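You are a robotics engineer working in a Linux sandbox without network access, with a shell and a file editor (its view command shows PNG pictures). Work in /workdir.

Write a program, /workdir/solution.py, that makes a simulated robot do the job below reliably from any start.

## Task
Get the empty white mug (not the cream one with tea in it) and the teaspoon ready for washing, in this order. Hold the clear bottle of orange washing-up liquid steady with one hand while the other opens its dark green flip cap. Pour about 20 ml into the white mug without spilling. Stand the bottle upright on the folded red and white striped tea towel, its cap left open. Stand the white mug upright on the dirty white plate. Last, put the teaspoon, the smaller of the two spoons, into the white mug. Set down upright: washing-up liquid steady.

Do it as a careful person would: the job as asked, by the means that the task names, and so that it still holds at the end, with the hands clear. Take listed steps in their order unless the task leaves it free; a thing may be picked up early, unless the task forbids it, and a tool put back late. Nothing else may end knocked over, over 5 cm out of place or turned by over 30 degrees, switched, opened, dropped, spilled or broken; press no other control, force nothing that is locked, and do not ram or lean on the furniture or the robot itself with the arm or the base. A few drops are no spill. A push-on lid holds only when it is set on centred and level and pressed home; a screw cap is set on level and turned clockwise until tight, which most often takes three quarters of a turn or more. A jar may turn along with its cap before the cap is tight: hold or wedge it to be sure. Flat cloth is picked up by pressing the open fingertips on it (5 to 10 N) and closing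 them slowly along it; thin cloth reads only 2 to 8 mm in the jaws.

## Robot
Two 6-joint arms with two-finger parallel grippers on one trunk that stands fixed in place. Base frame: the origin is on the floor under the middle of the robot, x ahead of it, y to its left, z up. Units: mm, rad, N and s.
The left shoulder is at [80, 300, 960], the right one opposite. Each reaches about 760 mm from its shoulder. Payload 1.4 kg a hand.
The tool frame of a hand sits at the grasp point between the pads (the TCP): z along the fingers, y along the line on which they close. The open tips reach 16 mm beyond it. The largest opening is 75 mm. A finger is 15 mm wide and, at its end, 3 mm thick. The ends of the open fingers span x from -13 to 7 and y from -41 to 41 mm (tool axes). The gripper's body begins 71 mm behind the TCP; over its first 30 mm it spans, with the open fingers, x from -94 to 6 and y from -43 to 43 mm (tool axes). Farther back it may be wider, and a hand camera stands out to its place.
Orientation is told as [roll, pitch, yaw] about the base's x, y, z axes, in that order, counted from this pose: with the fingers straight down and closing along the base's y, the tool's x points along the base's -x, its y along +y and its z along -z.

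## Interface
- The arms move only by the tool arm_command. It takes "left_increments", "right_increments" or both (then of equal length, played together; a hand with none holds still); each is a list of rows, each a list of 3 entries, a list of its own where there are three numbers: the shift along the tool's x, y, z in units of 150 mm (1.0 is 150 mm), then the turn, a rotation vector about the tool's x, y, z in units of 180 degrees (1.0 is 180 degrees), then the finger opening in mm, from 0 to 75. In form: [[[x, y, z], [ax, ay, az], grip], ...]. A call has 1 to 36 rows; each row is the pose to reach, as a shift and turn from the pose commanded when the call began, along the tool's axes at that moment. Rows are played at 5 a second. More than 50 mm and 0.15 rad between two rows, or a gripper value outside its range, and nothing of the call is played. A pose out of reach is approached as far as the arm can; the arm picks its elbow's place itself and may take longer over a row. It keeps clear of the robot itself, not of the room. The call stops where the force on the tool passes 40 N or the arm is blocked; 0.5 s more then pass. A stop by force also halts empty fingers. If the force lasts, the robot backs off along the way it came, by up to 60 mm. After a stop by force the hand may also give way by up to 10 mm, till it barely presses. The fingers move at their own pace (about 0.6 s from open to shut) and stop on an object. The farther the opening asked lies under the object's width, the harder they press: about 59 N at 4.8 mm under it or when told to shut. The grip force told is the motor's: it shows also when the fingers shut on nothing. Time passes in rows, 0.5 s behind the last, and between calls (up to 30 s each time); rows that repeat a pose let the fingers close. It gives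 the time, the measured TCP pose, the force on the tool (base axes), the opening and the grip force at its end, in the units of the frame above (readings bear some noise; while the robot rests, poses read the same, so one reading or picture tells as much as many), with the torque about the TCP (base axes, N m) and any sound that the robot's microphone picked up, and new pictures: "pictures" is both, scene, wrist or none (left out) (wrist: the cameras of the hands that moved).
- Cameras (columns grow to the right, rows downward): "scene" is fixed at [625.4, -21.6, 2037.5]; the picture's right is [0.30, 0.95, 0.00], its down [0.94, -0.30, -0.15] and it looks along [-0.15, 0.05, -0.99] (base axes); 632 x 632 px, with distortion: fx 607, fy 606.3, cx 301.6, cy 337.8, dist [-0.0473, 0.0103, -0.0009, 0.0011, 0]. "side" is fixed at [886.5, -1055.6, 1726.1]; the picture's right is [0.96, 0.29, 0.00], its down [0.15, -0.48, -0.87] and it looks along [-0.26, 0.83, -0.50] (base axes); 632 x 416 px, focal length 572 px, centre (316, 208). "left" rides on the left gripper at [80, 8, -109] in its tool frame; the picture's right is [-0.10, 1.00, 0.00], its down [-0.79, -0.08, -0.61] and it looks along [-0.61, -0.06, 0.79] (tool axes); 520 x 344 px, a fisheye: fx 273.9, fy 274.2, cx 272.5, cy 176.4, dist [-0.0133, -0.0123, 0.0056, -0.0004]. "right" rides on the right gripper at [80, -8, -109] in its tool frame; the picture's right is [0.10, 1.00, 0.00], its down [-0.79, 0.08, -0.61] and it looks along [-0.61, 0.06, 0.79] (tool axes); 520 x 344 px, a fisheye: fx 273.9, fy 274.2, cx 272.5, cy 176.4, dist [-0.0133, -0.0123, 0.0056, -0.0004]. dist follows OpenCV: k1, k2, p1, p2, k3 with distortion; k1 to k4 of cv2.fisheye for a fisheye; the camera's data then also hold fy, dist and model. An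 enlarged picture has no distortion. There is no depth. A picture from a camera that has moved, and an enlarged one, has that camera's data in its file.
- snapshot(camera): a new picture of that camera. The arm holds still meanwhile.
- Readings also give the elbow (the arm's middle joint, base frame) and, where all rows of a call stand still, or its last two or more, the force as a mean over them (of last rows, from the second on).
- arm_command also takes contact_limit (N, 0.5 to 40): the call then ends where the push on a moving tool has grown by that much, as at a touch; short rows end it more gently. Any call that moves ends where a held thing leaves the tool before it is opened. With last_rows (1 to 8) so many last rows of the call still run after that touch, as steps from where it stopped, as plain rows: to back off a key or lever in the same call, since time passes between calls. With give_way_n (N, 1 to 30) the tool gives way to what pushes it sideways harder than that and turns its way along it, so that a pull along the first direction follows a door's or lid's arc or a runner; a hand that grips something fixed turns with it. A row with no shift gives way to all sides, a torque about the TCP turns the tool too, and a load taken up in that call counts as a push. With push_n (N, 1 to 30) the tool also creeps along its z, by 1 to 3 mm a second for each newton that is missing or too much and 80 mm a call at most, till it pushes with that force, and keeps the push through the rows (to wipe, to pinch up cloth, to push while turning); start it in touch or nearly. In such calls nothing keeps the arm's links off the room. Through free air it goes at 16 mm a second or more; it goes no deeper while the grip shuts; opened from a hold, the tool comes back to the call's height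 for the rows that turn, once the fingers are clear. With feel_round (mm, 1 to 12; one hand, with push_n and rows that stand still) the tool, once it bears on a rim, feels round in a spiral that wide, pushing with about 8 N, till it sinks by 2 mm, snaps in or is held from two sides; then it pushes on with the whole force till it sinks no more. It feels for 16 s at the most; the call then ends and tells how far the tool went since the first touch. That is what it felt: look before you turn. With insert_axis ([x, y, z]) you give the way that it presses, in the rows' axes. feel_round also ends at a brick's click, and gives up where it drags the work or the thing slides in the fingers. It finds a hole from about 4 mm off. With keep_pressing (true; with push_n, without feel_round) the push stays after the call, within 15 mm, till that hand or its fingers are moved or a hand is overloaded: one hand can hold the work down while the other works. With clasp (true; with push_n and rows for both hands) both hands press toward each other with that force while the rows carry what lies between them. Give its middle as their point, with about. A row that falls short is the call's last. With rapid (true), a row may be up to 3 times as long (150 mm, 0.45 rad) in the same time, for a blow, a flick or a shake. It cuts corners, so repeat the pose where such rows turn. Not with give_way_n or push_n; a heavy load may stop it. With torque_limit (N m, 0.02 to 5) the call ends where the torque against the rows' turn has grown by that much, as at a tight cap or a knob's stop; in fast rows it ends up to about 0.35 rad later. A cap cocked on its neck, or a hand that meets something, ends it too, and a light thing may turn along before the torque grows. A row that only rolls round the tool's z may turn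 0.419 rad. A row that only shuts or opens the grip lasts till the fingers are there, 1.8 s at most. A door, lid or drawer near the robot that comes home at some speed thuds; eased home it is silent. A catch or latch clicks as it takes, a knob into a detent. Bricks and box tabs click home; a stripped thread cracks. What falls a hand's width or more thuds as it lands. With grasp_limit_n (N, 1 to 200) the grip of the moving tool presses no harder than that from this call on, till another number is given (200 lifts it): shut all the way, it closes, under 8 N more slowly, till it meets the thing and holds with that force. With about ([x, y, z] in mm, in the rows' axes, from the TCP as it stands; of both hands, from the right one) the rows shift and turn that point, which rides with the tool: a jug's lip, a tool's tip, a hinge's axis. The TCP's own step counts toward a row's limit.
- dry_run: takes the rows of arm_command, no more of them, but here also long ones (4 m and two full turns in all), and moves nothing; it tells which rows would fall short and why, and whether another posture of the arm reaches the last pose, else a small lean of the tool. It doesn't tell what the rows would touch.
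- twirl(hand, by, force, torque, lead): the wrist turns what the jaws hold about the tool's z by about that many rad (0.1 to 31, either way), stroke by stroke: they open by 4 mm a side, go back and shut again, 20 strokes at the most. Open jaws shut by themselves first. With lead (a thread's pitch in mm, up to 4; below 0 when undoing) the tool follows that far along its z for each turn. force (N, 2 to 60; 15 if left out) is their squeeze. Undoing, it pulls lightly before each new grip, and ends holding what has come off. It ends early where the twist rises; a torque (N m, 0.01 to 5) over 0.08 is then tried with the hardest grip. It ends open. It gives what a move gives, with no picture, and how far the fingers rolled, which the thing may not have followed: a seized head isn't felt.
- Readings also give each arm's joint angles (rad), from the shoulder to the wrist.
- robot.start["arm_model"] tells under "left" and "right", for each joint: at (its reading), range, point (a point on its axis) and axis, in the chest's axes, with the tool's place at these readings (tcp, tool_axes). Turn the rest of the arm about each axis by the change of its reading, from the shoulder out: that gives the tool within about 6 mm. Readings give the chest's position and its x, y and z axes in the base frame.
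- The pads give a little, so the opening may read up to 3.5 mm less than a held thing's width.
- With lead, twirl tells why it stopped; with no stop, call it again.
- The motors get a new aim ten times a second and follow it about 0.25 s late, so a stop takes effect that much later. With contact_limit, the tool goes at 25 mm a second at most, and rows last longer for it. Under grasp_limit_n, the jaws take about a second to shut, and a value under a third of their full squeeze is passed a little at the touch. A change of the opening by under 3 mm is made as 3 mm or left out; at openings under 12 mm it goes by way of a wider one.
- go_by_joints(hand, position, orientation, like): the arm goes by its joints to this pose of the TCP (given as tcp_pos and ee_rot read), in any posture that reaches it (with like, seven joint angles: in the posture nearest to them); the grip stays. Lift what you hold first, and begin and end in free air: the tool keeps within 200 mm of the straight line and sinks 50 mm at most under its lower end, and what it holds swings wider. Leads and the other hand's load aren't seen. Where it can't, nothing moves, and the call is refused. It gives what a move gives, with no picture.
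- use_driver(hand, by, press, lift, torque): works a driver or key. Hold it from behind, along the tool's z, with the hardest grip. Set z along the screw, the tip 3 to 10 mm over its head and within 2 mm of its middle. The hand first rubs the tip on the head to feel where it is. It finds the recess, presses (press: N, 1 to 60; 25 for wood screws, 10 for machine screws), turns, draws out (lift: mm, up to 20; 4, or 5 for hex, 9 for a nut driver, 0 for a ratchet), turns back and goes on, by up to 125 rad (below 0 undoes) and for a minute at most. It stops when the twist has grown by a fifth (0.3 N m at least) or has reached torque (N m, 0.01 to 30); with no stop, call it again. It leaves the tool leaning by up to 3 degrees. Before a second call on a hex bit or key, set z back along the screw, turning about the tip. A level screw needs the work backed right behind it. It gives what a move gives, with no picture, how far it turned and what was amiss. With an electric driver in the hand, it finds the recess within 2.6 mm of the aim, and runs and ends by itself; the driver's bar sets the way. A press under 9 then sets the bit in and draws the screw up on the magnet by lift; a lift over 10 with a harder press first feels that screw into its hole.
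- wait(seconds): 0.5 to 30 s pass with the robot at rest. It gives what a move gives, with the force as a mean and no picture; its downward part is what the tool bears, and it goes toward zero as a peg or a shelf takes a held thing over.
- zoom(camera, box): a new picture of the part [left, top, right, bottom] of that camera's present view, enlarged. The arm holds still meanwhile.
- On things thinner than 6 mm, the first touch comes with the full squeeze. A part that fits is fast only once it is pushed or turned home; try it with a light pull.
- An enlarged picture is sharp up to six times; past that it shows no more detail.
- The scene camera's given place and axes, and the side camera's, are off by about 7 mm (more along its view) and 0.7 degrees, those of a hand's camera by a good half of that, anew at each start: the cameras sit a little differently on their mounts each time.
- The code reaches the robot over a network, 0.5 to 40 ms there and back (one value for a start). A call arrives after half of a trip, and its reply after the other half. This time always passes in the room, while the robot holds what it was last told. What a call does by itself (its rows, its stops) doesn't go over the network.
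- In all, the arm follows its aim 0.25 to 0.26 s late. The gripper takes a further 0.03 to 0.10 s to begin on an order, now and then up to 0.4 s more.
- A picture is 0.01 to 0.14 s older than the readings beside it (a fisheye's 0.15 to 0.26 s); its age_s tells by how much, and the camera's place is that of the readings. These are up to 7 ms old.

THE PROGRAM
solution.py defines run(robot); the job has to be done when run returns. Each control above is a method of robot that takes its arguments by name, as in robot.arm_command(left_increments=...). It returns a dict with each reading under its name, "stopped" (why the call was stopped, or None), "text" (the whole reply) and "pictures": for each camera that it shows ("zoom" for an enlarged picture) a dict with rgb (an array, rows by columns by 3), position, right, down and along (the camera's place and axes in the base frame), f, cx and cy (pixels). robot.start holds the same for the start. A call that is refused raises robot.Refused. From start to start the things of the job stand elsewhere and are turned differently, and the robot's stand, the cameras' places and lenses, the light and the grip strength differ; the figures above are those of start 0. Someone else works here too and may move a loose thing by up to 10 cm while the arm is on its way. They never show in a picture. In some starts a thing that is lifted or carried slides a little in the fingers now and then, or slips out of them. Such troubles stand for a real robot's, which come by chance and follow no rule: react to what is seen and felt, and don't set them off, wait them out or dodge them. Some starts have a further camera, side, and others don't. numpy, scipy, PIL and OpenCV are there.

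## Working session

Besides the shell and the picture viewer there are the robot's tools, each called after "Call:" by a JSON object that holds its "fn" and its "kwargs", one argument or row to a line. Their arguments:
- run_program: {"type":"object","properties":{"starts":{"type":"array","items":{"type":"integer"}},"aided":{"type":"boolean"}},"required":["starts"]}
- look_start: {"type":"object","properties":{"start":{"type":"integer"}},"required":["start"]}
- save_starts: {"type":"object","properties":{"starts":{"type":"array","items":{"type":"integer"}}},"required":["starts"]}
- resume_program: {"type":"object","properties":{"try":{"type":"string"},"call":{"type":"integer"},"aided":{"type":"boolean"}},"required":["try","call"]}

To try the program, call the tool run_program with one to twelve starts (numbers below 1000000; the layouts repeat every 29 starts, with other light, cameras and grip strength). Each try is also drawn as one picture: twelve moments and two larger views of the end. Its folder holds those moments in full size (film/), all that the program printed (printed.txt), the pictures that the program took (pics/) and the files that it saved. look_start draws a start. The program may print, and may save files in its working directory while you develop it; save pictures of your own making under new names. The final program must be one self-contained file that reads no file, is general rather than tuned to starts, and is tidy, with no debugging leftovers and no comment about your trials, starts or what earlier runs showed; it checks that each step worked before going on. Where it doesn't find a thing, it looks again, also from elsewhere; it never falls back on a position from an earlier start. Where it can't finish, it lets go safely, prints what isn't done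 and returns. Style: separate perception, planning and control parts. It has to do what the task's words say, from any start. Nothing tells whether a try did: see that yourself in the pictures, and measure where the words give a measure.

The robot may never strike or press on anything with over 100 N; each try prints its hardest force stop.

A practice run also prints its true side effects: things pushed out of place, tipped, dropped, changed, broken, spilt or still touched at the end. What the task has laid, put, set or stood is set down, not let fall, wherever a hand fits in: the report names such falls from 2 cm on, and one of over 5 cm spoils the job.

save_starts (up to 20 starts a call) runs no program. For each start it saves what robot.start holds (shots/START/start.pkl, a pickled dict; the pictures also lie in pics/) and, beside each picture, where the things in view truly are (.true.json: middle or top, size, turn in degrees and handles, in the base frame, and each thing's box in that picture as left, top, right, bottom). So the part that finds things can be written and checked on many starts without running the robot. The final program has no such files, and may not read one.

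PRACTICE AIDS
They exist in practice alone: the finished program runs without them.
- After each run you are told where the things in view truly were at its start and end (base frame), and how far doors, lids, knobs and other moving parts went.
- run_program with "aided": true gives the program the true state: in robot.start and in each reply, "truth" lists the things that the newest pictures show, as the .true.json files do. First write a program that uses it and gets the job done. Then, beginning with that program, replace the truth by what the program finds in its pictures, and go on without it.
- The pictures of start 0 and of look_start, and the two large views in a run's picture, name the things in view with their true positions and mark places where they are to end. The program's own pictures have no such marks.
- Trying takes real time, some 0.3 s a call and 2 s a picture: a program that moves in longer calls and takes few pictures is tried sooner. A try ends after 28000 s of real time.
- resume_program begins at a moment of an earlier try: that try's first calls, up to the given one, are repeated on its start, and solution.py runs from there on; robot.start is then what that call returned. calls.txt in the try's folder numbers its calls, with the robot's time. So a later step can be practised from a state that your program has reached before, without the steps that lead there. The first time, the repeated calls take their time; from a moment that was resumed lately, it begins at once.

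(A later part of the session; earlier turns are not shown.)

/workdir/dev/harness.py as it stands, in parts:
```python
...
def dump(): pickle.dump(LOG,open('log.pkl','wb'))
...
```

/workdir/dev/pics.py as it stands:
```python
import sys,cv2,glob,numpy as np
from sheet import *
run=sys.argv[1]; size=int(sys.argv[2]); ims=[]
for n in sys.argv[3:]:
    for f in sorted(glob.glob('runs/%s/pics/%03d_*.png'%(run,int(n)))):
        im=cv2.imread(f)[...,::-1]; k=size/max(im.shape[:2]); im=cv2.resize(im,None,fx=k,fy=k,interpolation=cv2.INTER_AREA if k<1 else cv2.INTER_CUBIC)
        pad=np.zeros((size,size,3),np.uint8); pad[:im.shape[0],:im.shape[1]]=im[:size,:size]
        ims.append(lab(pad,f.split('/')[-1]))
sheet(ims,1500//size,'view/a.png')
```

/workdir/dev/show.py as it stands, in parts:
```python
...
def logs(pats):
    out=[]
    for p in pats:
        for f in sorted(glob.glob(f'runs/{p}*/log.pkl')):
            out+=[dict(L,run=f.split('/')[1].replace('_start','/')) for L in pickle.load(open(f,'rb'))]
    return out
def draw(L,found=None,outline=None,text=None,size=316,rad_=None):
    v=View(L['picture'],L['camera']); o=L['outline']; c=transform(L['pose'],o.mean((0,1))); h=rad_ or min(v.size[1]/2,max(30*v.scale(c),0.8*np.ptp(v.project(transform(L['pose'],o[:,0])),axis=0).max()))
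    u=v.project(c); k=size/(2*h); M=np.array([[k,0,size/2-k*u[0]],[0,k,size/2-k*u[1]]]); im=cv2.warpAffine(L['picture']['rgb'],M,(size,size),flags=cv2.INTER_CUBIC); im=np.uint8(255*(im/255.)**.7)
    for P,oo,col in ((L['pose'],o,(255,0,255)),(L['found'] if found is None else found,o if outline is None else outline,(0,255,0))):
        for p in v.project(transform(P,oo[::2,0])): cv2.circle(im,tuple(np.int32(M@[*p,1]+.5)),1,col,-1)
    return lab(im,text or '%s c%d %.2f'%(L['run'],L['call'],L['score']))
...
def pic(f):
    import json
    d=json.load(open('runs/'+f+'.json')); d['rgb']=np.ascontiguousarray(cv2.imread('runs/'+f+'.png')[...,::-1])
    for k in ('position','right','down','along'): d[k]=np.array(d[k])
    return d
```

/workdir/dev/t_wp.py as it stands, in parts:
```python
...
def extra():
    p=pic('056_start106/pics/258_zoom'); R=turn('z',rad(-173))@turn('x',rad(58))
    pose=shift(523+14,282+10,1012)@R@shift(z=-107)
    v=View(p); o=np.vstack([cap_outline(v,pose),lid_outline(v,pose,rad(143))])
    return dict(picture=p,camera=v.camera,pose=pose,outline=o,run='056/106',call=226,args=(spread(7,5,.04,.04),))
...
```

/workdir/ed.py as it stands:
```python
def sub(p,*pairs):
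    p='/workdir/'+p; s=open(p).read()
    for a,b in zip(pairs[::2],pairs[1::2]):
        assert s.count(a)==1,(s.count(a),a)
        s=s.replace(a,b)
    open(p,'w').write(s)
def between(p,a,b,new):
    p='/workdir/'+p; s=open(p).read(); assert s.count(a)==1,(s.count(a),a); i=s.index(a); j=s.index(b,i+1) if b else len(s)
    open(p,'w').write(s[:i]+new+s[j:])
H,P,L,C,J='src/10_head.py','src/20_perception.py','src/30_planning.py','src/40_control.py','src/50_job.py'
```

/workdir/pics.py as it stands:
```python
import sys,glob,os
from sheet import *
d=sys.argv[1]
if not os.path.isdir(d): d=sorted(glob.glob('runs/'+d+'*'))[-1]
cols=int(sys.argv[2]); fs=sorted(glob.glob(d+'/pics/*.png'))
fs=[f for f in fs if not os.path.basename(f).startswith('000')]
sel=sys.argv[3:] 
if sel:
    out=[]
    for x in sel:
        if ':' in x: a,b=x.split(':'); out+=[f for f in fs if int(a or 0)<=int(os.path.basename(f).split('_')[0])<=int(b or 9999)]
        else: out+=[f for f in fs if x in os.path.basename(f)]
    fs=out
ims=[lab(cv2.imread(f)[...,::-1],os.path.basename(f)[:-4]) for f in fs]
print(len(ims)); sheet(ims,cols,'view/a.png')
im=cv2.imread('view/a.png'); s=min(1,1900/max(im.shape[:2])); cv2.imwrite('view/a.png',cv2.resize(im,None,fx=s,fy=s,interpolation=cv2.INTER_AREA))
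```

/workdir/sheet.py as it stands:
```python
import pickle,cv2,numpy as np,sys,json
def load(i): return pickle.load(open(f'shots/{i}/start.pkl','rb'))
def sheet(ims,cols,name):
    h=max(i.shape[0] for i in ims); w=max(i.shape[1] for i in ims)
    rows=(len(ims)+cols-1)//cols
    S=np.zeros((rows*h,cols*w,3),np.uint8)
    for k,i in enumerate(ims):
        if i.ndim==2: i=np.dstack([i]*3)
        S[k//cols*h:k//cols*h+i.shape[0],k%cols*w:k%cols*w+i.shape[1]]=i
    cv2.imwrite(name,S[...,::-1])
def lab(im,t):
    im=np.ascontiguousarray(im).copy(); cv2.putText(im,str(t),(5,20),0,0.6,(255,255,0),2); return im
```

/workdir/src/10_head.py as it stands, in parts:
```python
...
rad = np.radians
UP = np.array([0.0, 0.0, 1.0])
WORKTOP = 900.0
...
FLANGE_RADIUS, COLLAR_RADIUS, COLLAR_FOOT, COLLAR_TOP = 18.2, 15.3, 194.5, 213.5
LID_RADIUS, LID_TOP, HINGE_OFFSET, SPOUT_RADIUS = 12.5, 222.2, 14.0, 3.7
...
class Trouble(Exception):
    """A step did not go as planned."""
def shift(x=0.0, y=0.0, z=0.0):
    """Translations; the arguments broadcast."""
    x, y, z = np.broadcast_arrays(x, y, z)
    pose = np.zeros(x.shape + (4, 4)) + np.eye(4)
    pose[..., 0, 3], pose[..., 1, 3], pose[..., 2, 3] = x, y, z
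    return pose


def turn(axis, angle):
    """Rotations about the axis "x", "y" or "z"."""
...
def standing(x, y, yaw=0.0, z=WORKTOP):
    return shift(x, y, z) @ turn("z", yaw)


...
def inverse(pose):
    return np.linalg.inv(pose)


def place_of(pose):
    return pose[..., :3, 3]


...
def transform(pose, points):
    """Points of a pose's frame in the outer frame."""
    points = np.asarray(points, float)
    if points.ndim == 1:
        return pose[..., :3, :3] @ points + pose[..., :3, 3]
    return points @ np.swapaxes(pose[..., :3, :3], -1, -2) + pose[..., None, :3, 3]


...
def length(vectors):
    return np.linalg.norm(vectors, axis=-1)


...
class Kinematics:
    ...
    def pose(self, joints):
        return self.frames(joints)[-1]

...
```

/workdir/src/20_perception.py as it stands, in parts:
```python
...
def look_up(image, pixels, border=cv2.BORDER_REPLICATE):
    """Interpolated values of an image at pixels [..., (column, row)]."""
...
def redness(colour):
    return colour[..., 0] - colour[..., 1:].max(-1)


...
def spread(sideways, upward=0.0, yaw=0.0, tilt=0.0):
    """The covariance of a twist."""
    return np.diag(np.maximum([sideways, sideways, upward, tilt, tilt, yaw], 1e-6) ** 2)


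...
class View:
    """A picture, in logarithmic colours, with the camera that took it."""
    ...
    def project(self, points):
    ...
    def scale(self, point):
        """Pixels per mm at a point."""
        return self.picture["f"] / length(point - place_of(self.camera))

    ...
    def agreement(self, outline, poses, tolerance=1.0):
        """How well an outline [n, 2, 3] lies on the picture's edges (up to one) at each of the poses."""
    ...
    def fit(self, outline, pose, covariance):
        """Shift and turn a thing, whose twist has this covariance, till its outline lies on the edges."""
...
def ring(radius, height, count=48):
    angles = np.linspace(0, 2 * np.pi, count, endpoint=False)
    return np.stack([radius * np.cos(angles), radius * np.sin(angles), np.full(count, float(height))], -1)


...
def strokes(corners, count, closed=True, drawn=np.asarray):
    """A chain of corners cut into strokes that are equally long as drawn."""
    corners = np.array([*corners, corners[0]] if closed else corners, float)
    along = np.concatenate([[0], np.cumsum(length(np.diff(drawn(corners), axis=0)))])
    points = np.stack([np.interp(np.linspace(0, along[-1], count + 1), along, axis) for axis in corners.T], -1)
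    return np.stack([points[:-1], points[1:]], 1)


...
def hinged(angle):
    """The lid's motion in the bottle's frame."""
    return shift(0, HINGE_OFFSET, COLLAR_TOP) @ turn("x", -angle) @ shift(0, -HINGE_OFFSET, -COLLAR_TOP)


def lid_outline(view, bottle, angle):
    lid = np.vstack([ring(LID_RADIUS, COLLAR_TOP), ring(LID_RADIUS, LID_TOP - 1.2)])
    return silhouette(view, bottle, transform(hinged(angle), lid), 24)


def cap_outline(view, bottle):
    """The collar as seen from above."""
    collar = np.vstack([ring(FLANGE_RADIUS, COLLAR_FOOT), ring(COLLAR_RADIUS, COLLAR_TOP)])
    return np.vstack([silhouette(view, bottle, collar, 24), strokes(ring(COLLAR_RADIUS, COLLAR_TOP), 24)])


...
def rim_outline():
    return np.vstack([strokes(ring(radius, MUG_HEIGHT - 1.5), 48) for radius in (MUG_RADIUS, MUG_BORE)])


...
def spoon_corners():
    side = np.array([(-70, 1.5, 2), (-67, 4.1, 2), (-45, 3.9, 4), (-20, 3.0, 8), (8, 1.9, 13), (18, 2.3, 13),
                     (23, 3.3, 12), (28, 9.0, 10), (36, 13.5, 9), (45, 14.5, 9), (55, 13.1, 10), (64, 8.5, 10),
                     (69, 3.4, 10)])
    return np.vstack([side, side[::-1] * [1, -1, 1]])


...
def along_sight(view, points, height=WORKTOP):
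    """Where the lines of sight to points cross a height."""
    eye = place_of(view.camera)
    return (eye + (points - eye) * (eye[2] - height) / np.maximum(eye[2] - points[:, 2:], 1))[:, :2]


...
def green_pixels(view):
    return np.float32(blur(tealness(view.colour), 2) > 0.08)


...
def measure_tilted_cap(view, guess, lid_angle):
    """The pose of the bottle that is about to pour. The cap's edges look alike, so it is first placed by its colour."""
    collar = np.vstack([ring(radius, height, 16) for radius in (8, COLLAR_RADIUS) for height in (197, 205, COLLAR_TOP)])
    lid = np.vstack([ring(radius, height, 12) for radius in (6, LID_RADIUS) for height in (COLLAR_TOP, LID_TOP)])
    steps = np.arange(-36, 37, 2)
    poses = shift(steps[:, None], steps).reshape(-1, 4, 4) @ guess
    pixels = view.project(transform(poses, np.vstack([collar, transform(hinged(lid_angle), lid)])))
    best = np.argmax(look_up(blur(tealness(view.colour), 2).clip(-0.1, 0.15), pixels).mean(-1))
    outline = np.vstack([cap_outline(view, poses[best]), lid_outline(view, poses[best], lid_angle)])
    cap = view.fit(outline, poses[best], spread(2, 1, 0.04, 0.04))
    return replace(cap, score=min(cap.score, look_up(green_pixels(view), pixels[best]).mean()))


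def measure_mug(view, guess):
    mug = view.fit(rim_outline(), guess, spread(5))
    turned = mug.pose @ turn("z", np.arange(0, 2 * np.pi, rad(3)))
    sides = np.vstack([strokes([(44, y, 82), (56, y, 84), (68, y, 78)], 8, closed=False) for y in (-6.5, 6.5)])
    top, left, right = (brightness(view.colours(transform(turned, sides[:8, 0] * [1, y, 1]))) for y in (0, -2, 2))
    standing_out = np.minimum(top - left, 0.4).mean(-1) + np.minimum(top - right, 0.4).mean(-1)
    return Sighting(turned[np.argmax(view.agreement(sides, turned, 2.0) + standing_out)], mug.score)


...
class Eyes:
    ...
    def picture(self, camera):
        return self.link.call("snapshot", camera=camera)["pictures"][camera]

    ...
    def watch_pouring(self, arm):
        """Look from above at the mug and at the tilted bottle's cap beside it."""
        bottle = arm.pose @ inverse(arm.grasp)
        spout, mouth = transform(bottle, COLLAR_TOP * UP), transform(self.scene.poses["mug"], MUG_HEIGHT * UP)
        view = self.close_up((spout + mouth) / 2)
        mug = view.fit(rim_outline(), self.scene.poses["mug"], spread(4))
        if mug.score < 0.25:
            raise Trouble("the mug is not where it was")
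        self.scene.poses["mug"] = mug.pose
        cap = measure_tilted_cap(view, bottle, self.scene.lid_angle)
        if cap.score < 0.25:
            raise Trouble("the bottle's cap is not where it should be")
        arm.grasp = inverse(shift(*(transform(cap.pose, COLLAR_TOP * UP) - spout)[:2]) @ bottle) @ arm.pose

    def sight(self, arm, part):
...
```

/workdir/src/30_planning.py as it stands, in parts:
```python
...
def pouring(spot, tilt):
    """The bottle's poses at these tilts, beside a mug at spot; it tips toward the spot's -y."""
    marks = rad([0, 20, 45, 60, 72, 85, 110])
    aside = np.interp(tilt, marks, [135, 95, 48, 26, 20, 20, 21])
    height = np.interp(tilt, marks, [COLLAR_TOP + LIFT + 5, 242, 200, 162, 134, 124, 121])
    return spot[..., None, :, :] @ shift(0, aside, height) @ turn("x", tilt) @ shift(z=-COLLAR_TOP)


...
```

View /workdir/view/a.png

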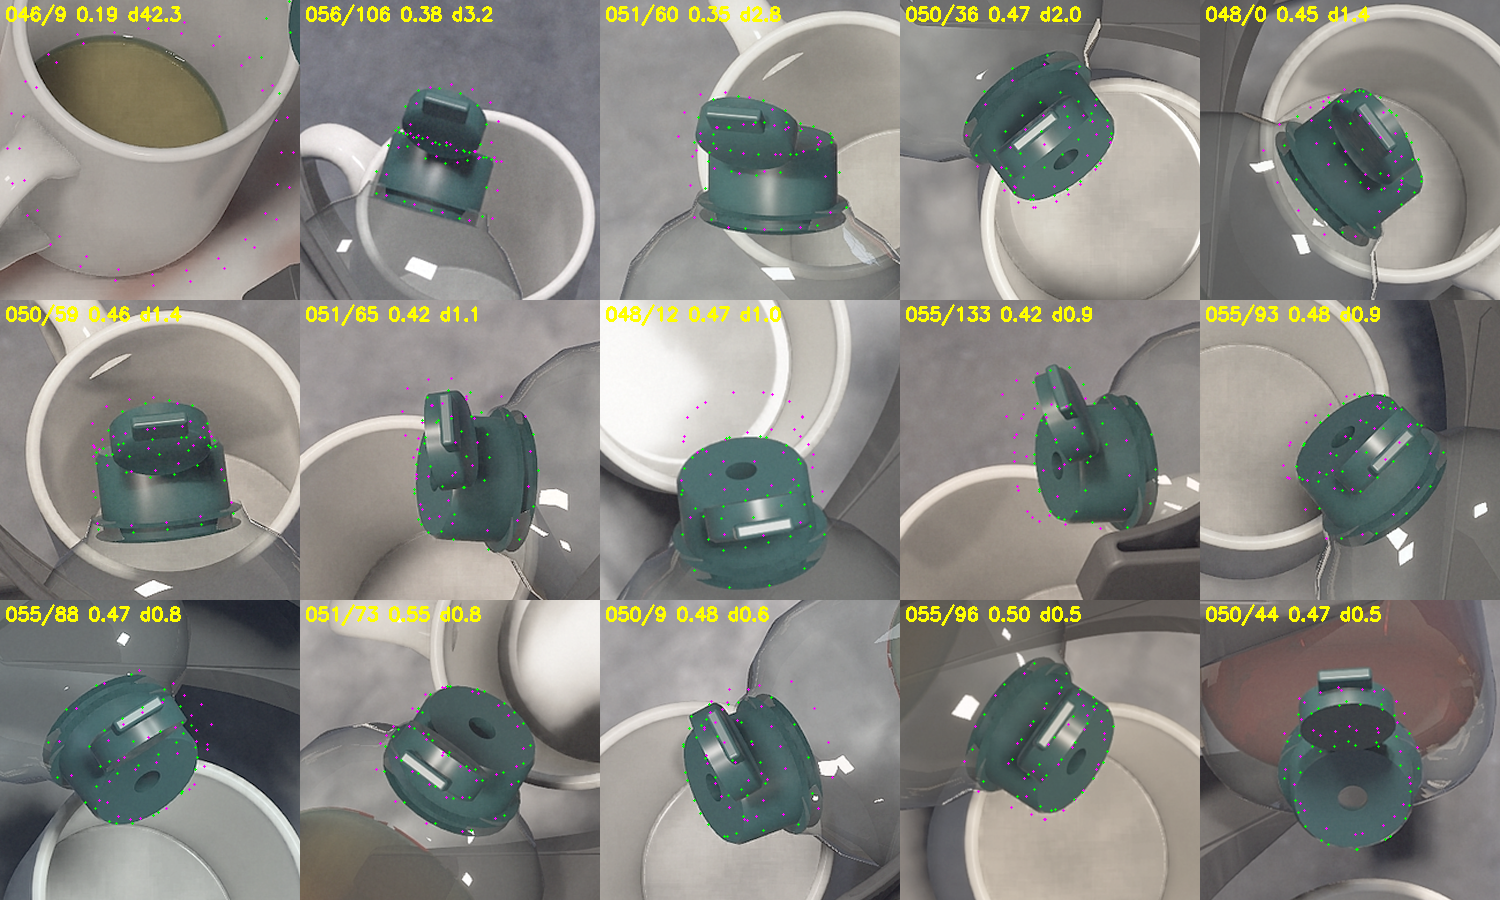

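```bash
cd /workdir; export PYTHONPATH=$PYTHONPATH:.:dev; python3 dev/t_wq.py | awk '{printf "%s %s %s %s | ", $1,$4,$5,$7}'; echo; ls runs/056_start103/pics/*.png | xargs -n1 basename | tr '\n' ' '
```

```text
056/106 0.00 0.38 0.80 | 046/8 0.50 0.50 0.93 | 046/9 0.47 0.47 0.91 | 046/9 0.23 0.19 0.82 | 048/0 0.41 0.45 0.85 | 048/1 0.46 0.46 0.94 | 048/10 0.50 0.52 0.87 | 048/11 0.50 0.51 0.88 | 048/12 0.44 0.47 0.96 | 048/13 0.41 0.41 0.76 | 048/16 0.43 0.43 0.90 | 048/18 0.38 0.38 0.91 | 048/3 0.44 0.45 0.83 | 048/4 0.52 0.52 0.87 | 048/5 0.46 0.47 0.93 | 048/6 0.36 0.36 0.82 | 050/31 0.48 0.48 0.97 | 050/36 0.47 0.47 0.89 | 050/37 0.52 0.52 0.89 | 050/38 0.50 0.50 0.95 | 050/44 0.48 0.47 0.66 | 050/48 0.52 0.52 0.97 | 050/58 0.51 0.52 0.85 | 050/59 0.43 0.46 0.85 | 050/62 0.54 0.57 0.93 | 050/72 0.40 0.40 0.82 | 050/75 0.55 0.55 0.88 | 050/9 0.49 0.48 0.90 | 051/100 0.39 0.40 0.88 | 051/101 0.43 0.44 0.93 | 051/104 0.44 0.45 0.90 | 051/60 0.38 0.35 0.91 | 051/61 0.39 0.38 0.46 | 051/64 0.53 0.53 0.73 | 051/65 0.40 0.42 0.85 | 051/66 0.53 0.54 0.79 | 051/67 0.50 0.51 0.95 | 051/73 0.57 0.55 0.82 | 051/76 0.41 0.41 0.85 | 051/77 0.49 0.49 0.93 | 055/130 0.50 0.52 0.89 | 055/133 0.42 0.42 0.93 | 055/88 0.45 0.47 0.99 | 055/93 0.49 0.48 0.85 | 055/94 0.55 0.54 0.69 | 055/96 0.51 0.50 0.81 | 055/98 0.50 0.49 0.98 | 055/99 0.60 0.61 0.82 | 
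000_left.png 000_right.png 000_scene.png 000_side.png 006_scene.png 007_zoom.png 008_zoom.png 009_zoom.png 010_zoom.png 014_left.png 019_right.png 026_right.png 029_right.png 036_right.png 061_left.png 064_zoom.png 069_zoom.png 082_zoom.png 096_scene.png 107_zoom.png 139_scene.png 140_zoom.png 141_zoom.png 142_zoom.png 143_zoom.png 147_left.png 151_right.png 157_right.png 160_right.png 167_right.png 189_scene.png 190_zoom.png 191_zoom.png 192_zoom.png 193_zoom.png 194_zoom.png 198_left.png 202_right.png 208_right.png 211_right.png 217_right.png 246_left.png 249_zoom.png 255_zoom.png 268_scene.png 278_zoom.png 288_zoom.png 295_scene.png 308_scene.png 309_zoom.png 310_zoom.png 311_zoom.png 315_left.png 318_left.png 338_scene.png 349_scene.png 350_zoom.png 351_zoom.png 352_zoom.png 353_zoom.png 358_right.png 361_right.png 385_scene.png 386_zoom.png 387_zoom.png 388_zoom.png 392_right.png 395_right.png 408_scene.png 413_scene.png 414_zoom.png 415_zoom.png 416_zoom.png 
```

```bash
cd /workdir; export PYTHONPATH=$PYTHONPATH:.:dev; python3 dev/pics.py 056_start103 375 82 96 107 139 140 189 190 288
```

```text
(no output)
```

View /workdir/view/a.png

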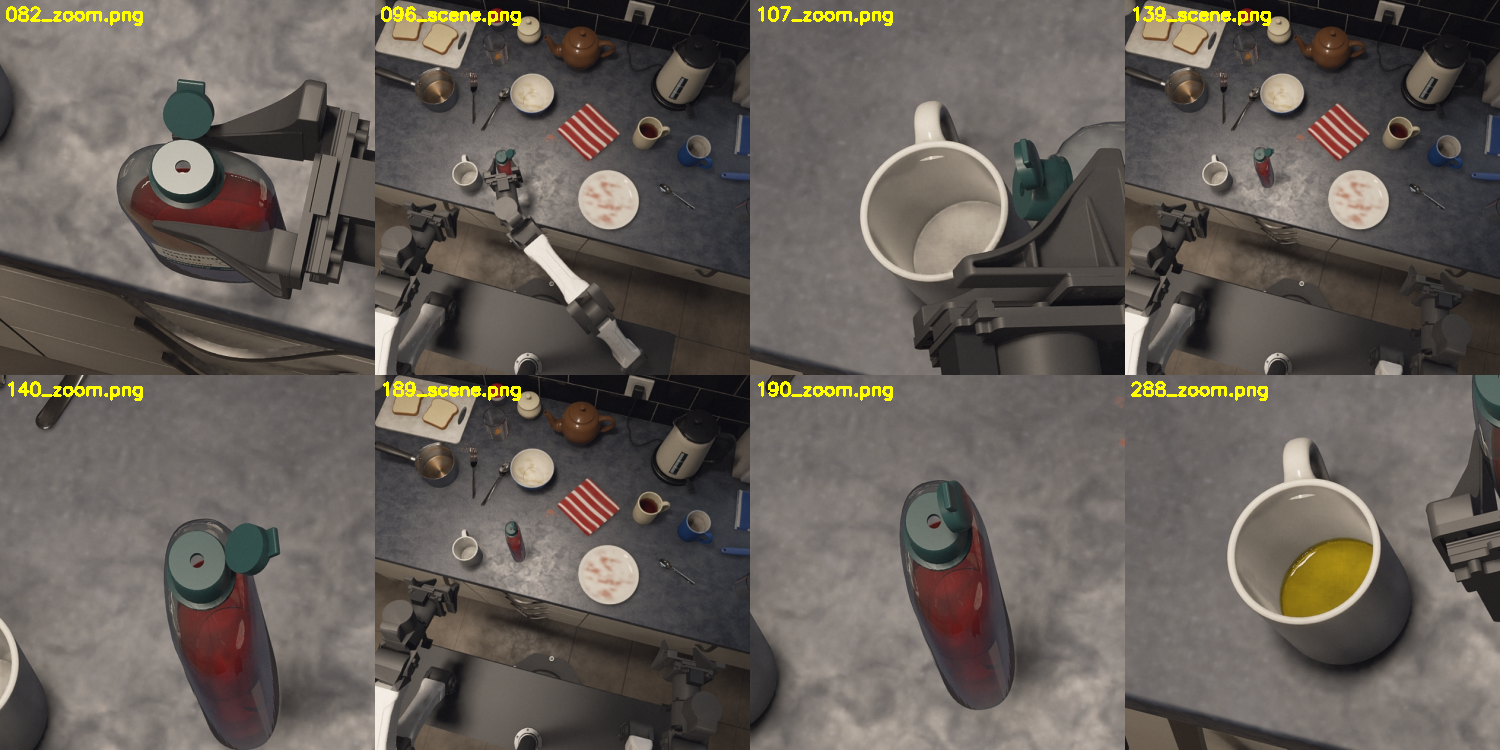

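```bash
cd /workdir; export PYTHONPATH=$PYTHONPATH:.:dev; cat > dev/t_wr.py <<'EOF'
exec(open('dev/t_wp.py').read().split("\nif __name__")[0])
exec(open('src/30_planning.py').read())
import json,os
out=[]
for f in sorted(glob.glob('runs/056_start*/calls.txt')):
    run=f.split('/')[1]; lines=open(f).read().splitlines()
    print(run,len(lines)); 
    if run.endswith('103'): print('\n'.join(l[:260] for l in lines[92:100]))
print(os.listdir('runs/056_start103'))
EOF
python3 dev/t_wr.py; cat runs/056_start103/pics/107_zoom.json
```

```text
056_start103 377
93 126.6 s go_by_joints
94 127.3 s go_by_joints
95 128.1 s go_by_joints
96 128.9 s go_by_joints
97 129.7 s go_by_joints
98 130.5 s go_by_joints
99 131.4 s go_by_joints
100 132.6 s arm_command
056_start105 193
056_start106 407
056_start20 192
056_start21 307
056_start22 227
056_start23 343
056_start24 191
056_start25 236
056_start26 844
056_start27 188
056_start28 352
['film', 'calls.txt', 'solution.py', 'printed.txt', 'pics', 'film.png']
{"position": [234.9, -6.6, 2011.6], "right": [0.2521, -0.9677, 0.0], "down": [-0.9446, -0.2461, -0.2173], "along": [0.2103, 0.0548, -0.9761], "f": 3322.2, "cx": 1175.2, "cy": 618.7, "age_s": 0.103}
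```

```bash
cd /workdir; export PYTHONPATH=$PYTHONPATH:.:dev; cat > dev/t_wr.py <<'EOF'
exec(open('dev/t_wp.py').read().split("\nif __name__")[0])
exec(open('src/30_planning.py').read())
def m2(view, guess, lid_angle,w=1.0):
    collar = np.vstack([ring(radius, height, 16) for radius in (8, COLLAR_RADIUS) for height in (197, 205, COLLAR_TOP)])
    lid = np.vstack([ring(radius, height, 12) for radius in (6, LID_RADIUS) for height in (COLLAR_TOP, LID_TOP)])
    steps = np.arange(-36, 37, 1.5)
    poses = shift(steps[:, None], steps).reshape(-1, 4, 4) @ guess
    pixels = view.project(transform(poses, np.vstack([collar, transform(hinged(lid_angle), lid)])))
    cover=look_up(green_pixels(view), pixels).mean(-1)
    outline = np.vstack([cap_outline(view, guess), lid_outline(view, guess, lid_angle)])
    best = np.argmax(cover+w*view.agreement(outline,poses,3.0))
    cap = view.fit(outline, poses[best], spread(1.5, 1, 0.04, 0.04))
    return replace(cap, score=min(cap.score, cover[best]))
sp=lambda P:transform(P,COLLAR_TOP*UP)
Ls=[extra()]+[L for L in logs(['04[6-9]','05[015]']) if L['name']=='pour' and len(L['outline'])==72]
v=View(pic('056_start103/pics/107_zoom')); 
c=along_sight(v,(place_of(v.camera)+v.camera[:3,:3]@np.array([(312-v.picture['cx'])/v.picture['f'],(358-v.picture['cy'])/v.picture['f'],1])*900)[None],WORKTOP+95)[0]
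mug=v.fit(rim_outline(),standing(*c),spread(5)); print(mug.score)
ims=[]
for M in (measure_tilted_cap,m2):
    res=[(M(v,P,rad(132)),P) for P in pouring(mug.pose@turn('z',rad(np.arange(0,360,6))),rad([58]))[:,0] if sp(P)[1]<c[1]-25]
    s,P=max(res,key=lambda r:r[0].score); o=np.vstack([cap_outline(v,s.pose),lid_outline(v,s.pose,rad(132))]); print(s.score,sp(s.pose)-sp(P))
    ims.append(draw(dict(picture=v.picture,camera=v.camera,pose=P,outline=o,found=s.pose),text='%.2f'%s.score,rad_=130,size=400))
sheet(ims,2,'view/a.png')
rng=np.random.default_rng(0); E={0:[],1:[],2:[]}
for L in Ls:
    v=View(L['picture'],L['camera']); pose=L['pose']
    lid=min(rad([100,120,132,143]),key=lambda a:abs(np.vstack([cap_outline(v,pose),lid_outline(v,pose,a)])-L['outline']).sum())
    ref=measure_tilted_cap(v,pose,lid)
    for cut in (None,8,0):
        rgb=L['picture']['rgb'].copy()
        if cut is not None:
            u=v.project(transform(ref.pose,208*UP)); a=rng.uniform(0,7); yy,xx=np.indices(rgb.shape[:2]); d=((xx-u[0])*np.cos(a)+(yy-u[1])*np.sin(a))/v.scale(sp(pose))
            rgb[(d>cut)&(d<cut+35)]=np.median(rgb,(0,1))*0.55
        w=View(dict(L['picture'],rgb=rgb),L['camera'])
        for k,M in enumerate((measure_tilted_cap,m2,lambda *a:m2(*a,2.0))):
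            s=M(w,pose,lid); E[k].append((length((sp(s.pose)-sp(ref.pose))[:2]),s.score))
for k in E:
    e=np.array(E[k]).reshape(-1,3,2)
    for j in range(3):
        ok=e[:,j,1]>=.25; print(k,j,'accepted',ok.sum(),'of',len(ok),'err of accepted',np.sort(e[ok,j,0])[-5:],'rejected',np.sort(e[~ok,j,0]))
EOF
time python3 dev/t_wr.py
```

```text
0.7841384302386122
0.3879728579308162 [ -3.2 -36.9   0. ]
0.389899609230914 [ -3.3 -37.    0.5]
0 0 accepted 47 of 47 err of accepted [0. 0. 0. 0. 0.] rejected []
0 1 accepted 44 of 47 err of accepted [ 4.8  6.8  7.3  8.2 18.7] rejected [1.2 3.7 9.7]
0 2 accepted 28 of 47 err of accepted [13.5 14.  16.6 17.2 20. ] rejected [ 1.   1.3  2.   4.1  4.9  7.4  8.1  8.9  8.9  9.2  9.5  9.8  9.8 12.3 13.5 13.8 15.  15.1 16.9]
1 0 accepted 47 of 47 err of accepted [1.2 2.  2.  3.  6.8] rejected []
1 1 accepted 44 of 47 err of accepted [5.  5.8 6.8 7.  8.1] rejected [0.5 3.5 9.9]
1 2 accepted 23 of 47 err of accepted [14.  14.2 14.2 16.7 19.4] rejected [ 1.5  1.5  1.9  7.4  7.7  8.1  9.3  9.6  9.8 10.  10.8 11.4 11.6 11.7 11.8 12.1 12.2 12.5 13.5 13.6 16.1 17.3 19.8 26.1]
2 0 accepted 47 of 47 err of accepted [1.1 1.2 2.  2.  3. ] rejected []
2 1 accepted 45 of 47 err of accepted [ 3.8  6.8  7.   7.6 19.3] rejected [0.7 9.9]
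2 2 accepted 33 of 47 err of accepted [14.3 17.2 17.2 21.5 22.6] rejected [ 0.6  0.6  1.5  1.5  7.4  7.9  9.6 10.7 11.4 11.6 13.7 13.9 17.3 19.8]
real	0m44.576s
user	0m43.276s
sys	0m1.077s
```

View /workdir/view/a.png

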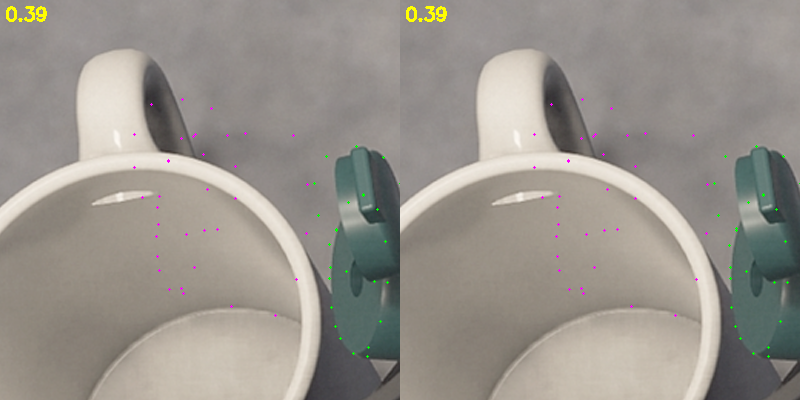

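```bash
cd /workdir; export PYTHONPATH=$PYTHONPATH:.:dev; cat > /tmp/e1.py <<'EOF'
from ed import *
between(P,'''    steps = np.arange(-36, 37, 2)
''','''

def measure_mug(''','''    body = np.vstack([collar, transform(hinged(lid_angle), lid)])
    outline = np.vstack([cap_outline(view, guess), lid_outline(view, guess, lid_angle)])
    steps = np.arange(-48, 49, 1.5)
    poses = shift(steps[:, None], steps).reshape(-1, 4, 4) @ guess
    cover = look_up(green_pixels(view), view.project(transform(poses, body))).mean(-1)
    best = np.argmax(cover + 1.5 * view.agreement(outline, poses, 3.0))
    cap = view.fit(outline, poses[best], spread(1.5, 1, 0.04, 0.04))
    return replace(cap, score=min(cap.score, cover[best]))
''')
sub(P,'''        arm.grasp = inverse(shift(*(transform(cap.pose, COLLAR_TOP * UP) - spout)[:2]) @ bottle) @ arm.pose
''','''        found, lower = along_sight(view, np.array([transform(cap.pose, COLLAR_TOP * UP), spout - bottle[:3, 2]]), spout[2])
        miss, per_slide = found - spout[:2], lower - spout[:2]
        if length(miss) > 18:
            arm.grasp = shift(z=np.clip(miss @ per_slide / (per_slide @ per_slide), 0, 40)) @ arm.grasp
            raise Trouble("the bottle has slid in the fingers")
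        arm.grasp = inverse(shift(*miss) @ bottle) @ arm.pose
''')
sub(P,'''        found, lower = along_sight(view, np.array([transform(cap.pose, COLLAR_TOP * UP), spout - bottle[:3, 2]]), spout[2])
        miss, per_slide = found - spout[:2], lower - spout[:2]
''','''        spouts = transform(np.array([cap.pose, bottle @ shift(z=-1)]), COLLAR_TOP * UP)
        miss, per_slide = along_sight(view, spouts, spout[2]) - spout[:2]
''')
EOF
python3 /tmp/e1.py; python3 dev/t_wq.py | awk '{printf "%s %s %s %s %s %s| ", $1,$4,$5,$7,$(NF-1),$NF}'; sed -n '/def measure_tilted_cap/,/^def measure_mug/p' src/20_perception.py; cat dev/t_s6.py dev/t_s9.py
```

```text
056/106 0.00 0.38 0.79 [-3.2 -0.5]| 046/8 0.50 0.50 0.93 [0. 0.]| 046/9 0.47 0.47 0.91 0. -0.]| 046/9 0.23 0.20 0.93 [-39.6 -27.9]| 048/0 0.41 0.45 0.85 0.6 -1.3]| 048/1 0.46 0.46 0.94 0. -0.]| 048/10 0.50 0.52 0.86 0. ]| 048/11 0.50 0.51 0.88 0.1 -0.2]| 048/12 0.44 0.50 0.93 -1. ]| 048/13 0.41 0.41 0.76 0. ]| 048/16 0.43 0.50 0.83 [-1.8 2.1]| 048/18 0.38 0.38 0.91 -0. ]| 048/3 0.44 0.45 0.83 [-0. -0.]| 048/4 0.52 0.52 0.87 -0. ]| 048/5 0.46 0.47 0.92 [-0. 0.1]| 048/6 0.36 0.37 0.82 0. -0.1]| 050/31 0.48 0.48 0.97 [-0. 0.]| 050/36 0.47 0.47 0.86 -0. ]| 050/37 0.52 0.52 0.89 [-0. 0.1]| 050/38 0.50 0.50 0.95 [-0. 0.]| 050/44 0.48 0.48 0.65 [-0. 0.]| 050/48 0.52 0.52 0.97 0. -0.]| 050/58 0.51 0.52 0.86 [-0.1 -0.2]| 050/59 0.43 0.46 0.85 [-1.2 0.8]| 050/62 0.54 0.57 0.93 [0.1 0.5]| 050/72 0.40 0.40 0.82 0. ]| 050/75 0.55 0.55 0.88 [0. 0.]| 050/9 0.49 0.49 0.91 [-0.2 0.1]| 051/100 0.39 0.40 0.88 [-0.3 -0.2]| 051/101 0.43 0.44 0.93 [-0.3 -0.1]| 051/104 0.44 0.45 0.89 0. -0.1]| 051/60 0.38 0.36 0.90 [-2.3 0.6]| 051/61 0.39 0.38 0.46 [-0. 0.]| 051/64 0.53 0.53 0.73 -0. ]| 051/65 0.40 0.40 0.88 [-0. -0.1]| 051/66 0.53 0.53 0.79 [0.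 0.1]| 051/67 0.50 0.51 0.95 0.4 -0.1]| 051/73 0.57 0.55 0.82 [0.7 0.2]| 051/76 0.41 0.41 0.85 [0.1 0.3]| 051/77 0.49 0.49 0.93 [-0.2 -0.1]| 055/130 0.50 0.50 0.89 0. -0.]| 055/133 0.42 0.42 0.93 [-0.2 -0.1]| 055/88 0.45 0.48 0.99 [0.8 0.2]| 055/93 0.49 0.48 0.85 [-0.4 0.7]| 055/94 0.55 0.55 0.69 [-0. 0.]| 055/96 0.51 0.50 0.80 [0.5 0.1]| 055/98 0.50 0.49 0.98 [-0.1 0.1]| 055/99 0.60 0.61 0.82 [0.2 0.1]| def measure_tilted_cap(view, guess, lid_angle):
    """The pose of the bottle that is about to pour. The cap's edges look alike, so it is first placed by its colour."""
    collar = np.vstack([ring(radius, height, 16) for radius in (8, COLLAR_RADIUS) for height in (197, 205, COLLAR_TOP)])
    lid = np.vstack([ring(radius, height, 12) for radius in (6, LID_RADIUS) for height in (COLLAR_TOP, LID_TOP)])
    body = np.vstack([collar, transform(hinged(lid_angle), lid)])
    outline = np.vstack([cap_outline(view, guess), lid_outline(view, guess, lid_angle)])
    steps = np.arange(-48, 49, 1.5)
    poses = shift(steps[:, None], steps).reshape(-1, 4, 4) @ guess
    cover = look_up(green_pixels(view), view.project(transform(poses, body))).mean(-1)
    best = np.argmax(cover + 1.5 * view.agreement(outline, poses, 3.0))
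    cap = view.fit(outline, poses[best], spread(1.5, 1, 0.04, 0.04))
    return replace(cap, score=min(cap.score, cover[best]))


def measure_mug(view, guess):
exec(open('dev/show.py').read().split("if __name__")[0]); exec(open('dev/show.py').read().split("'view/a.png')")[1])
np.set_printoptions(precision=2,suppress=True,linewidth=200)
def centre_of(v,z=907):
    p=v.picture; d=np.array([(v.size[0]/2-p['cx'])/p['f'],(v.size[1]/2-p['cy'])/p['f'],1]); d=v.camera[:3,:3]@d; e=place_of(v.camera); return (e+d*(z-e[2])/d[2])[:2]
ims=[]
for run,n,g in (('056_start26','331',standing(428,-350,rad(171))),('056_start28','299',None)):
    v=View(pic('%s/pics/%s_zoom'%(run,n))); c=centre_of(v)
    o=strokes(spoon_corners(),130)
    print(v.picture['cx'],v.picture['cy'],v.picture['f'],c)
    best=max((v.fit(o,standing(*c,y),spread(8,yaw=.15)) for y in rad(np.arange(0,360,20))),key=lambda s:s.score)
    s=measure_spoon(v,best.pose); bowl=v.agreement(o[o[:,0,0]>23],s.pose); large=max(v.fit(o*189/140,s.pose@shift(x),spread(4,yaw=.03)).score for x in (-24,24))
    print(place_of(s.pose),np.degrees(yaw_of(s.pose)),'fit',best.score,'bowl',bowl,'larger',large,'final',s.score)
    g=np.sqrt(sum((x**2).sum(-1) for x in gradients(blur(v.colour,1.)))); print('grad',np.percentile(g,[25,50,90,99]).round(4).tolist())
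    im=np.uint8(255*(v.picture['rgb']/255.)**.5); raw=im.copy()
    for p in v.project(transform(s.pose,o[:,0])): cv2.circle(im,tuple(np.int32(p+.5)),1,(0,255,0),-1)
    ims+=[cv2.resize(x,(500,500)) for x in (raw,im,np.dstack([np.uint8(length(v.edges)*255)]*3))]
sheet(ims,3,'view/a.png')
# every close-up: best guess, then scores by roll
exec(open('dev/t_s6.py').read().split("ims=[]")[0])
import os
part=int(sys.argv[1]); o=strokes(spoon_corners(),130); out=[]
names=[z[5:-5] for d in sorted(glob.glob('runs/04[89]_*')+glob.glob('runs/05[0156]_*')) for z in sorted(glob.glob(d+'/pics/*_zoom.json'))]
seen=set(); todo=[]
for n in names:
    import json; d=json.load(open('runs/'+n+'.json')); key=(n.split('/')[0],round(d['cx']/25),round(d['cy']/25),round(d['position'][0]/20),round(d['position'][1]/20))
    if key not in seen: seen.add(key); todo.append(n)
print(len(names),len(todo))
for n in todo[part::2]:
    v=View(pic(n)); c=centre_of(v)
    if v.picture['position'][2]<1500 and (length(c-v.picture['position'][:2])>1200 or 200*v.scale(np.r_[c,907])>700 or not v.shows(np.r_[c,907])): continue
    k=v.scale(np.r_[c,907])
    G=standing(*np.meshgrid(c[0]+np.arange(-12,13,6),c[1]+np.arange(-12,13,6))).reshape(-1,1,4,4)@turn('z',rad(np.arange(0,360,4)))
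    a=v.agreement(o[::2],G.reshape(-1,4,4),2*k); g=G.reshape(-1,4,4)[np.argmax(a)]
    s=max((v.fit(o,g@turn('z',y),spread(5,yaw=.06)) for y in (0,np.pi)),key=lambda s:s.score)
    out.append((n,s.pose,s.score))
pickle.dump(out,open('/tmp/sp_all%d.pkl'%part,'wb'))
```

```bash
cd /workdir; export PYTHONPATH=$PYTHONPATH:.:dev; cat > dev/t_sa.py <<'EOF'
exec(open('dev/t_s6.py').read().split("ims=[]")[0])
part=int(sys.argv[1]); A=pickle.load(open('/tmp/sp_all%d.pkl'%part,'rb')); out=[]
flat=strokes(spoon_corners(),130); bowlm=flat[:,0,0]>23
def rolled(r): return transform(shift(z=8)@turn('x',rad(r))@shift(z=-8),flat)
for n,pose,sc in A:
    if sc<0.2: continue
    v=View(pic(n)); R={}
    for r in (0,-18,18):
        o=rolled(r); s=v.fit(o,pose,spread(5,yaw=.06)); R[r]=(s.score,v.agreement(o[bowlm],s.pose),s.pose)
    b=max(R,key=lambda r:R[r][0]); P=R[b][2]
    larger=max(v.fit(flat*189/140,P@shift(x),spread(4,yaw=.03)).score for x in (-24,24))
    out.append((n,R,larger))
pickle.dump(out,open('/tmp/sp_roll%d.pkl'%part,'wb')); print(len(A),len(out))
EOF
time (OMP_NUM_THREADS=1 python3 dev/t_sa.py 0 & OMP_NUM_THREADS=1 python3 dev/t_sa.py 1; wait)
```

```text
406 306
408 316
real	2m47.633s
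user	5m16.873s
sys	0m11.308s
```

```bash
cd /workdir; export PYTHONPATH=$PYTHONPATH:.:dev; cat > dev/t_sb.py <<'EOF'
exec(open('dev/t_s6.py').read().split("ims=[]")[0])
A=sum((pickle.load(open('/tmp/sp_roll%d.pkl'%p,'rb')) for p in (0,1)),[])
flat=strokes(spoon_corners(),130)
def rolled(r): return transform(shift(z=8)@turn('x',rad(r))@shift(z=-8),flat)
rows=[]
for n,R,larger in A:
    f=lambda r:min(R[r][0],1.3*R[r][1])*(R[r][0]>larger)
    b=max(R,key=lambda r:R[r][0]); v=pic(n)
    el=np.degrees(np.arcsin(-v['along'][2])); d=np.array(v['position'])-place_of(R[b][2]); steep=np.degrees(np.arctan2(d[2],length(d[:2])))
    rows.append((f(b),f(0),b,n,R[b][2],steep,v['position'][2]<1500,larger))
print(np.histogram([r[0] for r in rows if not r[6]],np.arange(0,.9,.05))[0]); print(np.histogram([r[0] for r in rows if r[6]],np.arange(0,.9,.05))[0])
rows.sort(key=lambda r:-r[0])
lo,hi=float(sys.argv[1]),float(sys.argv[2])
sel=[r for r in rows if lo<r[0]<hi]; print(len(sel))
ims=[draw(dict(picture=pic(r[3]),camera=None,pose=r[4],found=r[4],outline=rolled(r[2])[::2]),size=215,text='%.2f %.2f %d s%d'%(r[0],r[1],r[2],r[5])) for r in sel[:42]]
print([r[3].replace('_start','/').replace('/pics','').replace('_zoom','') for r in sel[:42]])
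sheet(ims,7,'view/a.png')
EOF
python3 dev/t_sb.py 0.30 0.56
```

```text
[26 26 47 52 76 80 49 30 14  7 13  7 31 35 49 12  1]
[ 8  4  3  6  4  8  7 11  4  2  1  1  2  0  1  1  1]
139
['056/25/010', '050/48/173', '050/48/215', '051/64/248', '051/101/178', '051/101/138', '050/36/511', '056/23/234', '050/58/226', '050/75/151', '051/100/196', '051/61/138', '056/26/731', '050/62/159', '050/62/208', '056/26/419', '056/26/187', '056/26/787', '050/75/194', '055/96/179', '050/72/143', '051/66/155', '051/61/082', '051/77/234', '056/26/488', '050/37/206', '055/130/143', '050/59/226', '048/6/190', '056/23/190', '056/26/495', '048/16/121', '056/23/135', '056/26/531', '056/103/350', '056/28/254', '056/26/668', '050/31/140', '056/106/331', '056/103/082', '048/10/133', '051/76/145']
```

View /workdir/view/a.png

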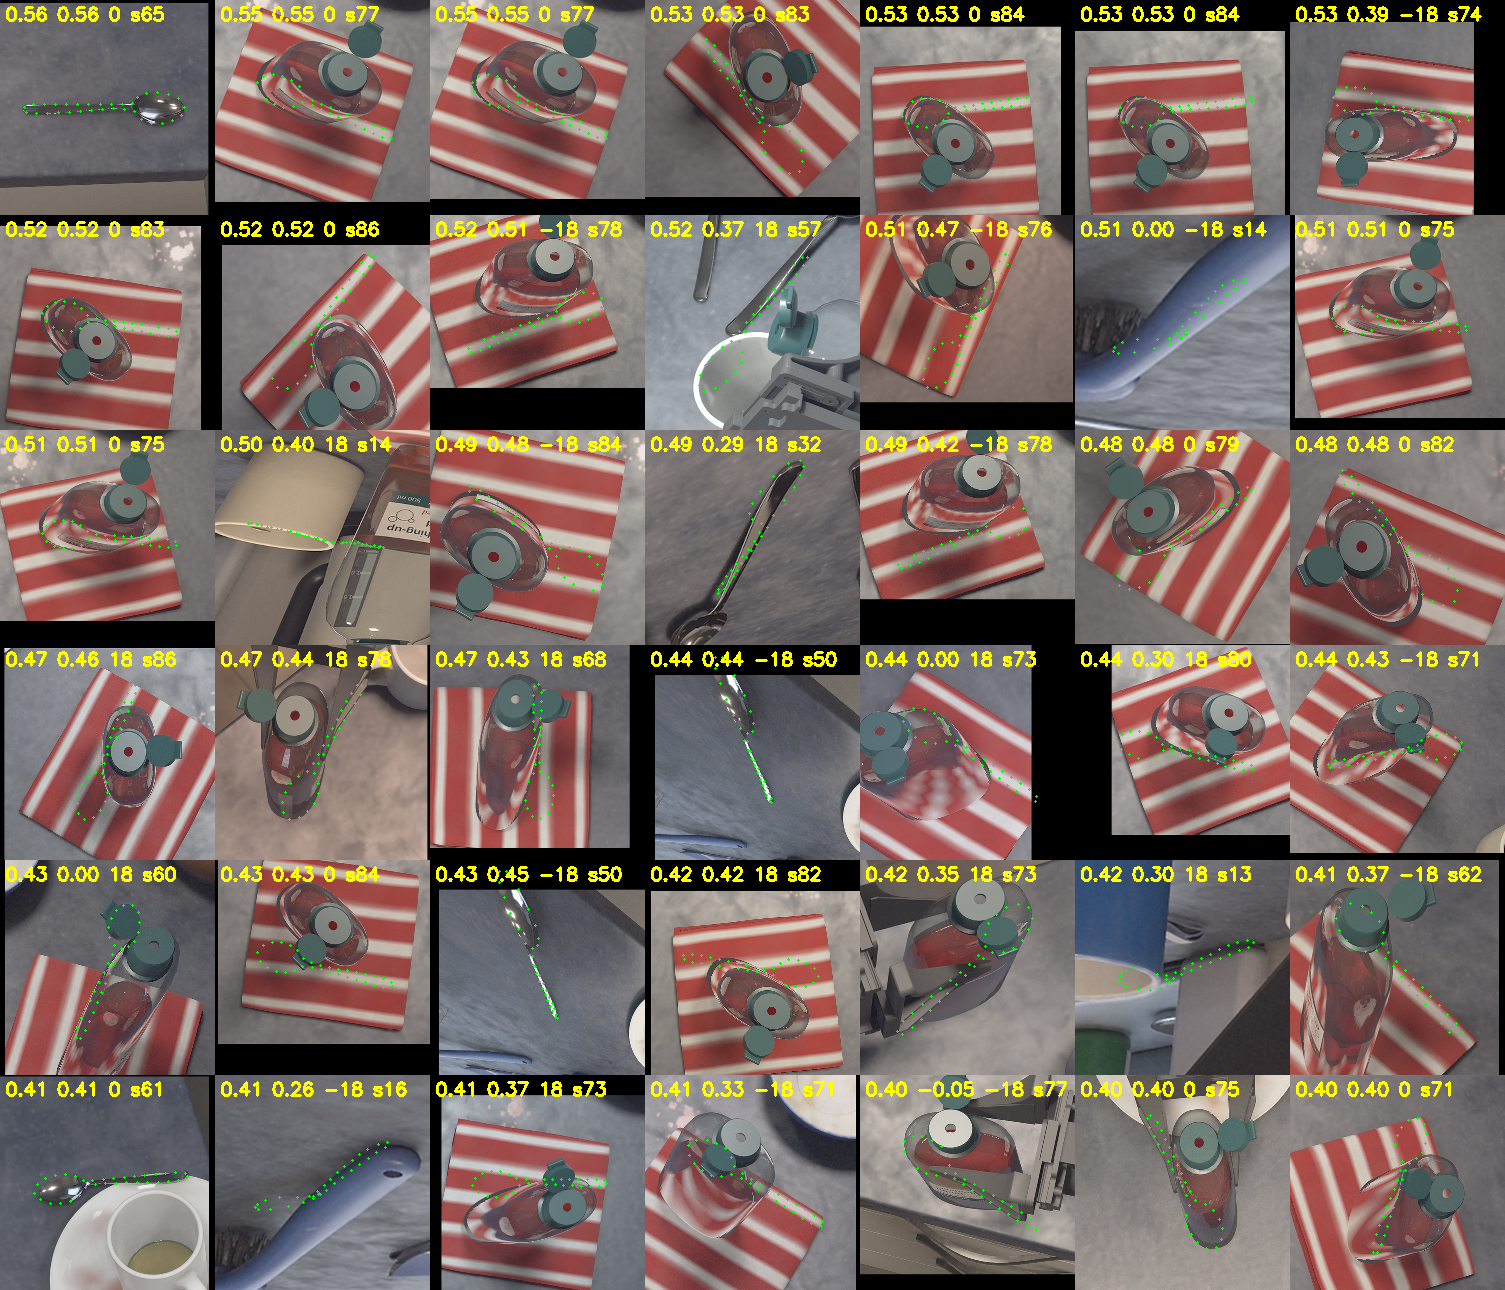

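```bash
cd /workdir; export PYTHONPATH=$PYTHONPATH:.:dev; python3 - <<'EOF'
s=open('dev/t_sb.py').read()
s=s.replace("sel=[r for r in rows if lo<r[0]<hi]","def plain(n):\n    v=View(pic(n)); return (redness(v.colour)>.45).mean()<.02 and green_pixels(v).mean()<.003\nsel=[r for r in rows if lo<r[0]<hi and plain(r[3])]")
open('dev/t_sb.py','w').write(s)
EOF
python3 dev/t_sb.py 0.27 0.62
```

```text
[26 26 47 52 76 80 49 30 14  7 13  7 31 35 49 12  1]
[ 8  4  3  6  4  8  7 11  4  2  1  1  2  0  1  1  1]
60
['056/26/844', '050/75/233', '056/106/411', '055/88/010', '050/62/010', '051/77/071', '048/4/060', '056/106/413', '055/99/010', '056/20/189', '051/77/010', '050/75/234', '048/4/010', '056/21/010', '051/66/218', '050/48/010', '056/25/010', '056/26/787', '056/28/254', '056/26/404', '056/26/486', '056/28/316', '056/26/408', '056/26/678', '056/26/599', '056/26/362', '056/26/463', '056/26/348', '049/45/009', '050/75/235', '056/106/416', '048/11/179', '056/26/461', '056/23/311', '049/45/008', '056/26/446', '056/26/396', '056/26/490', '048/12/008', '048/1/008', '055/130/008', '056/106/415']
```

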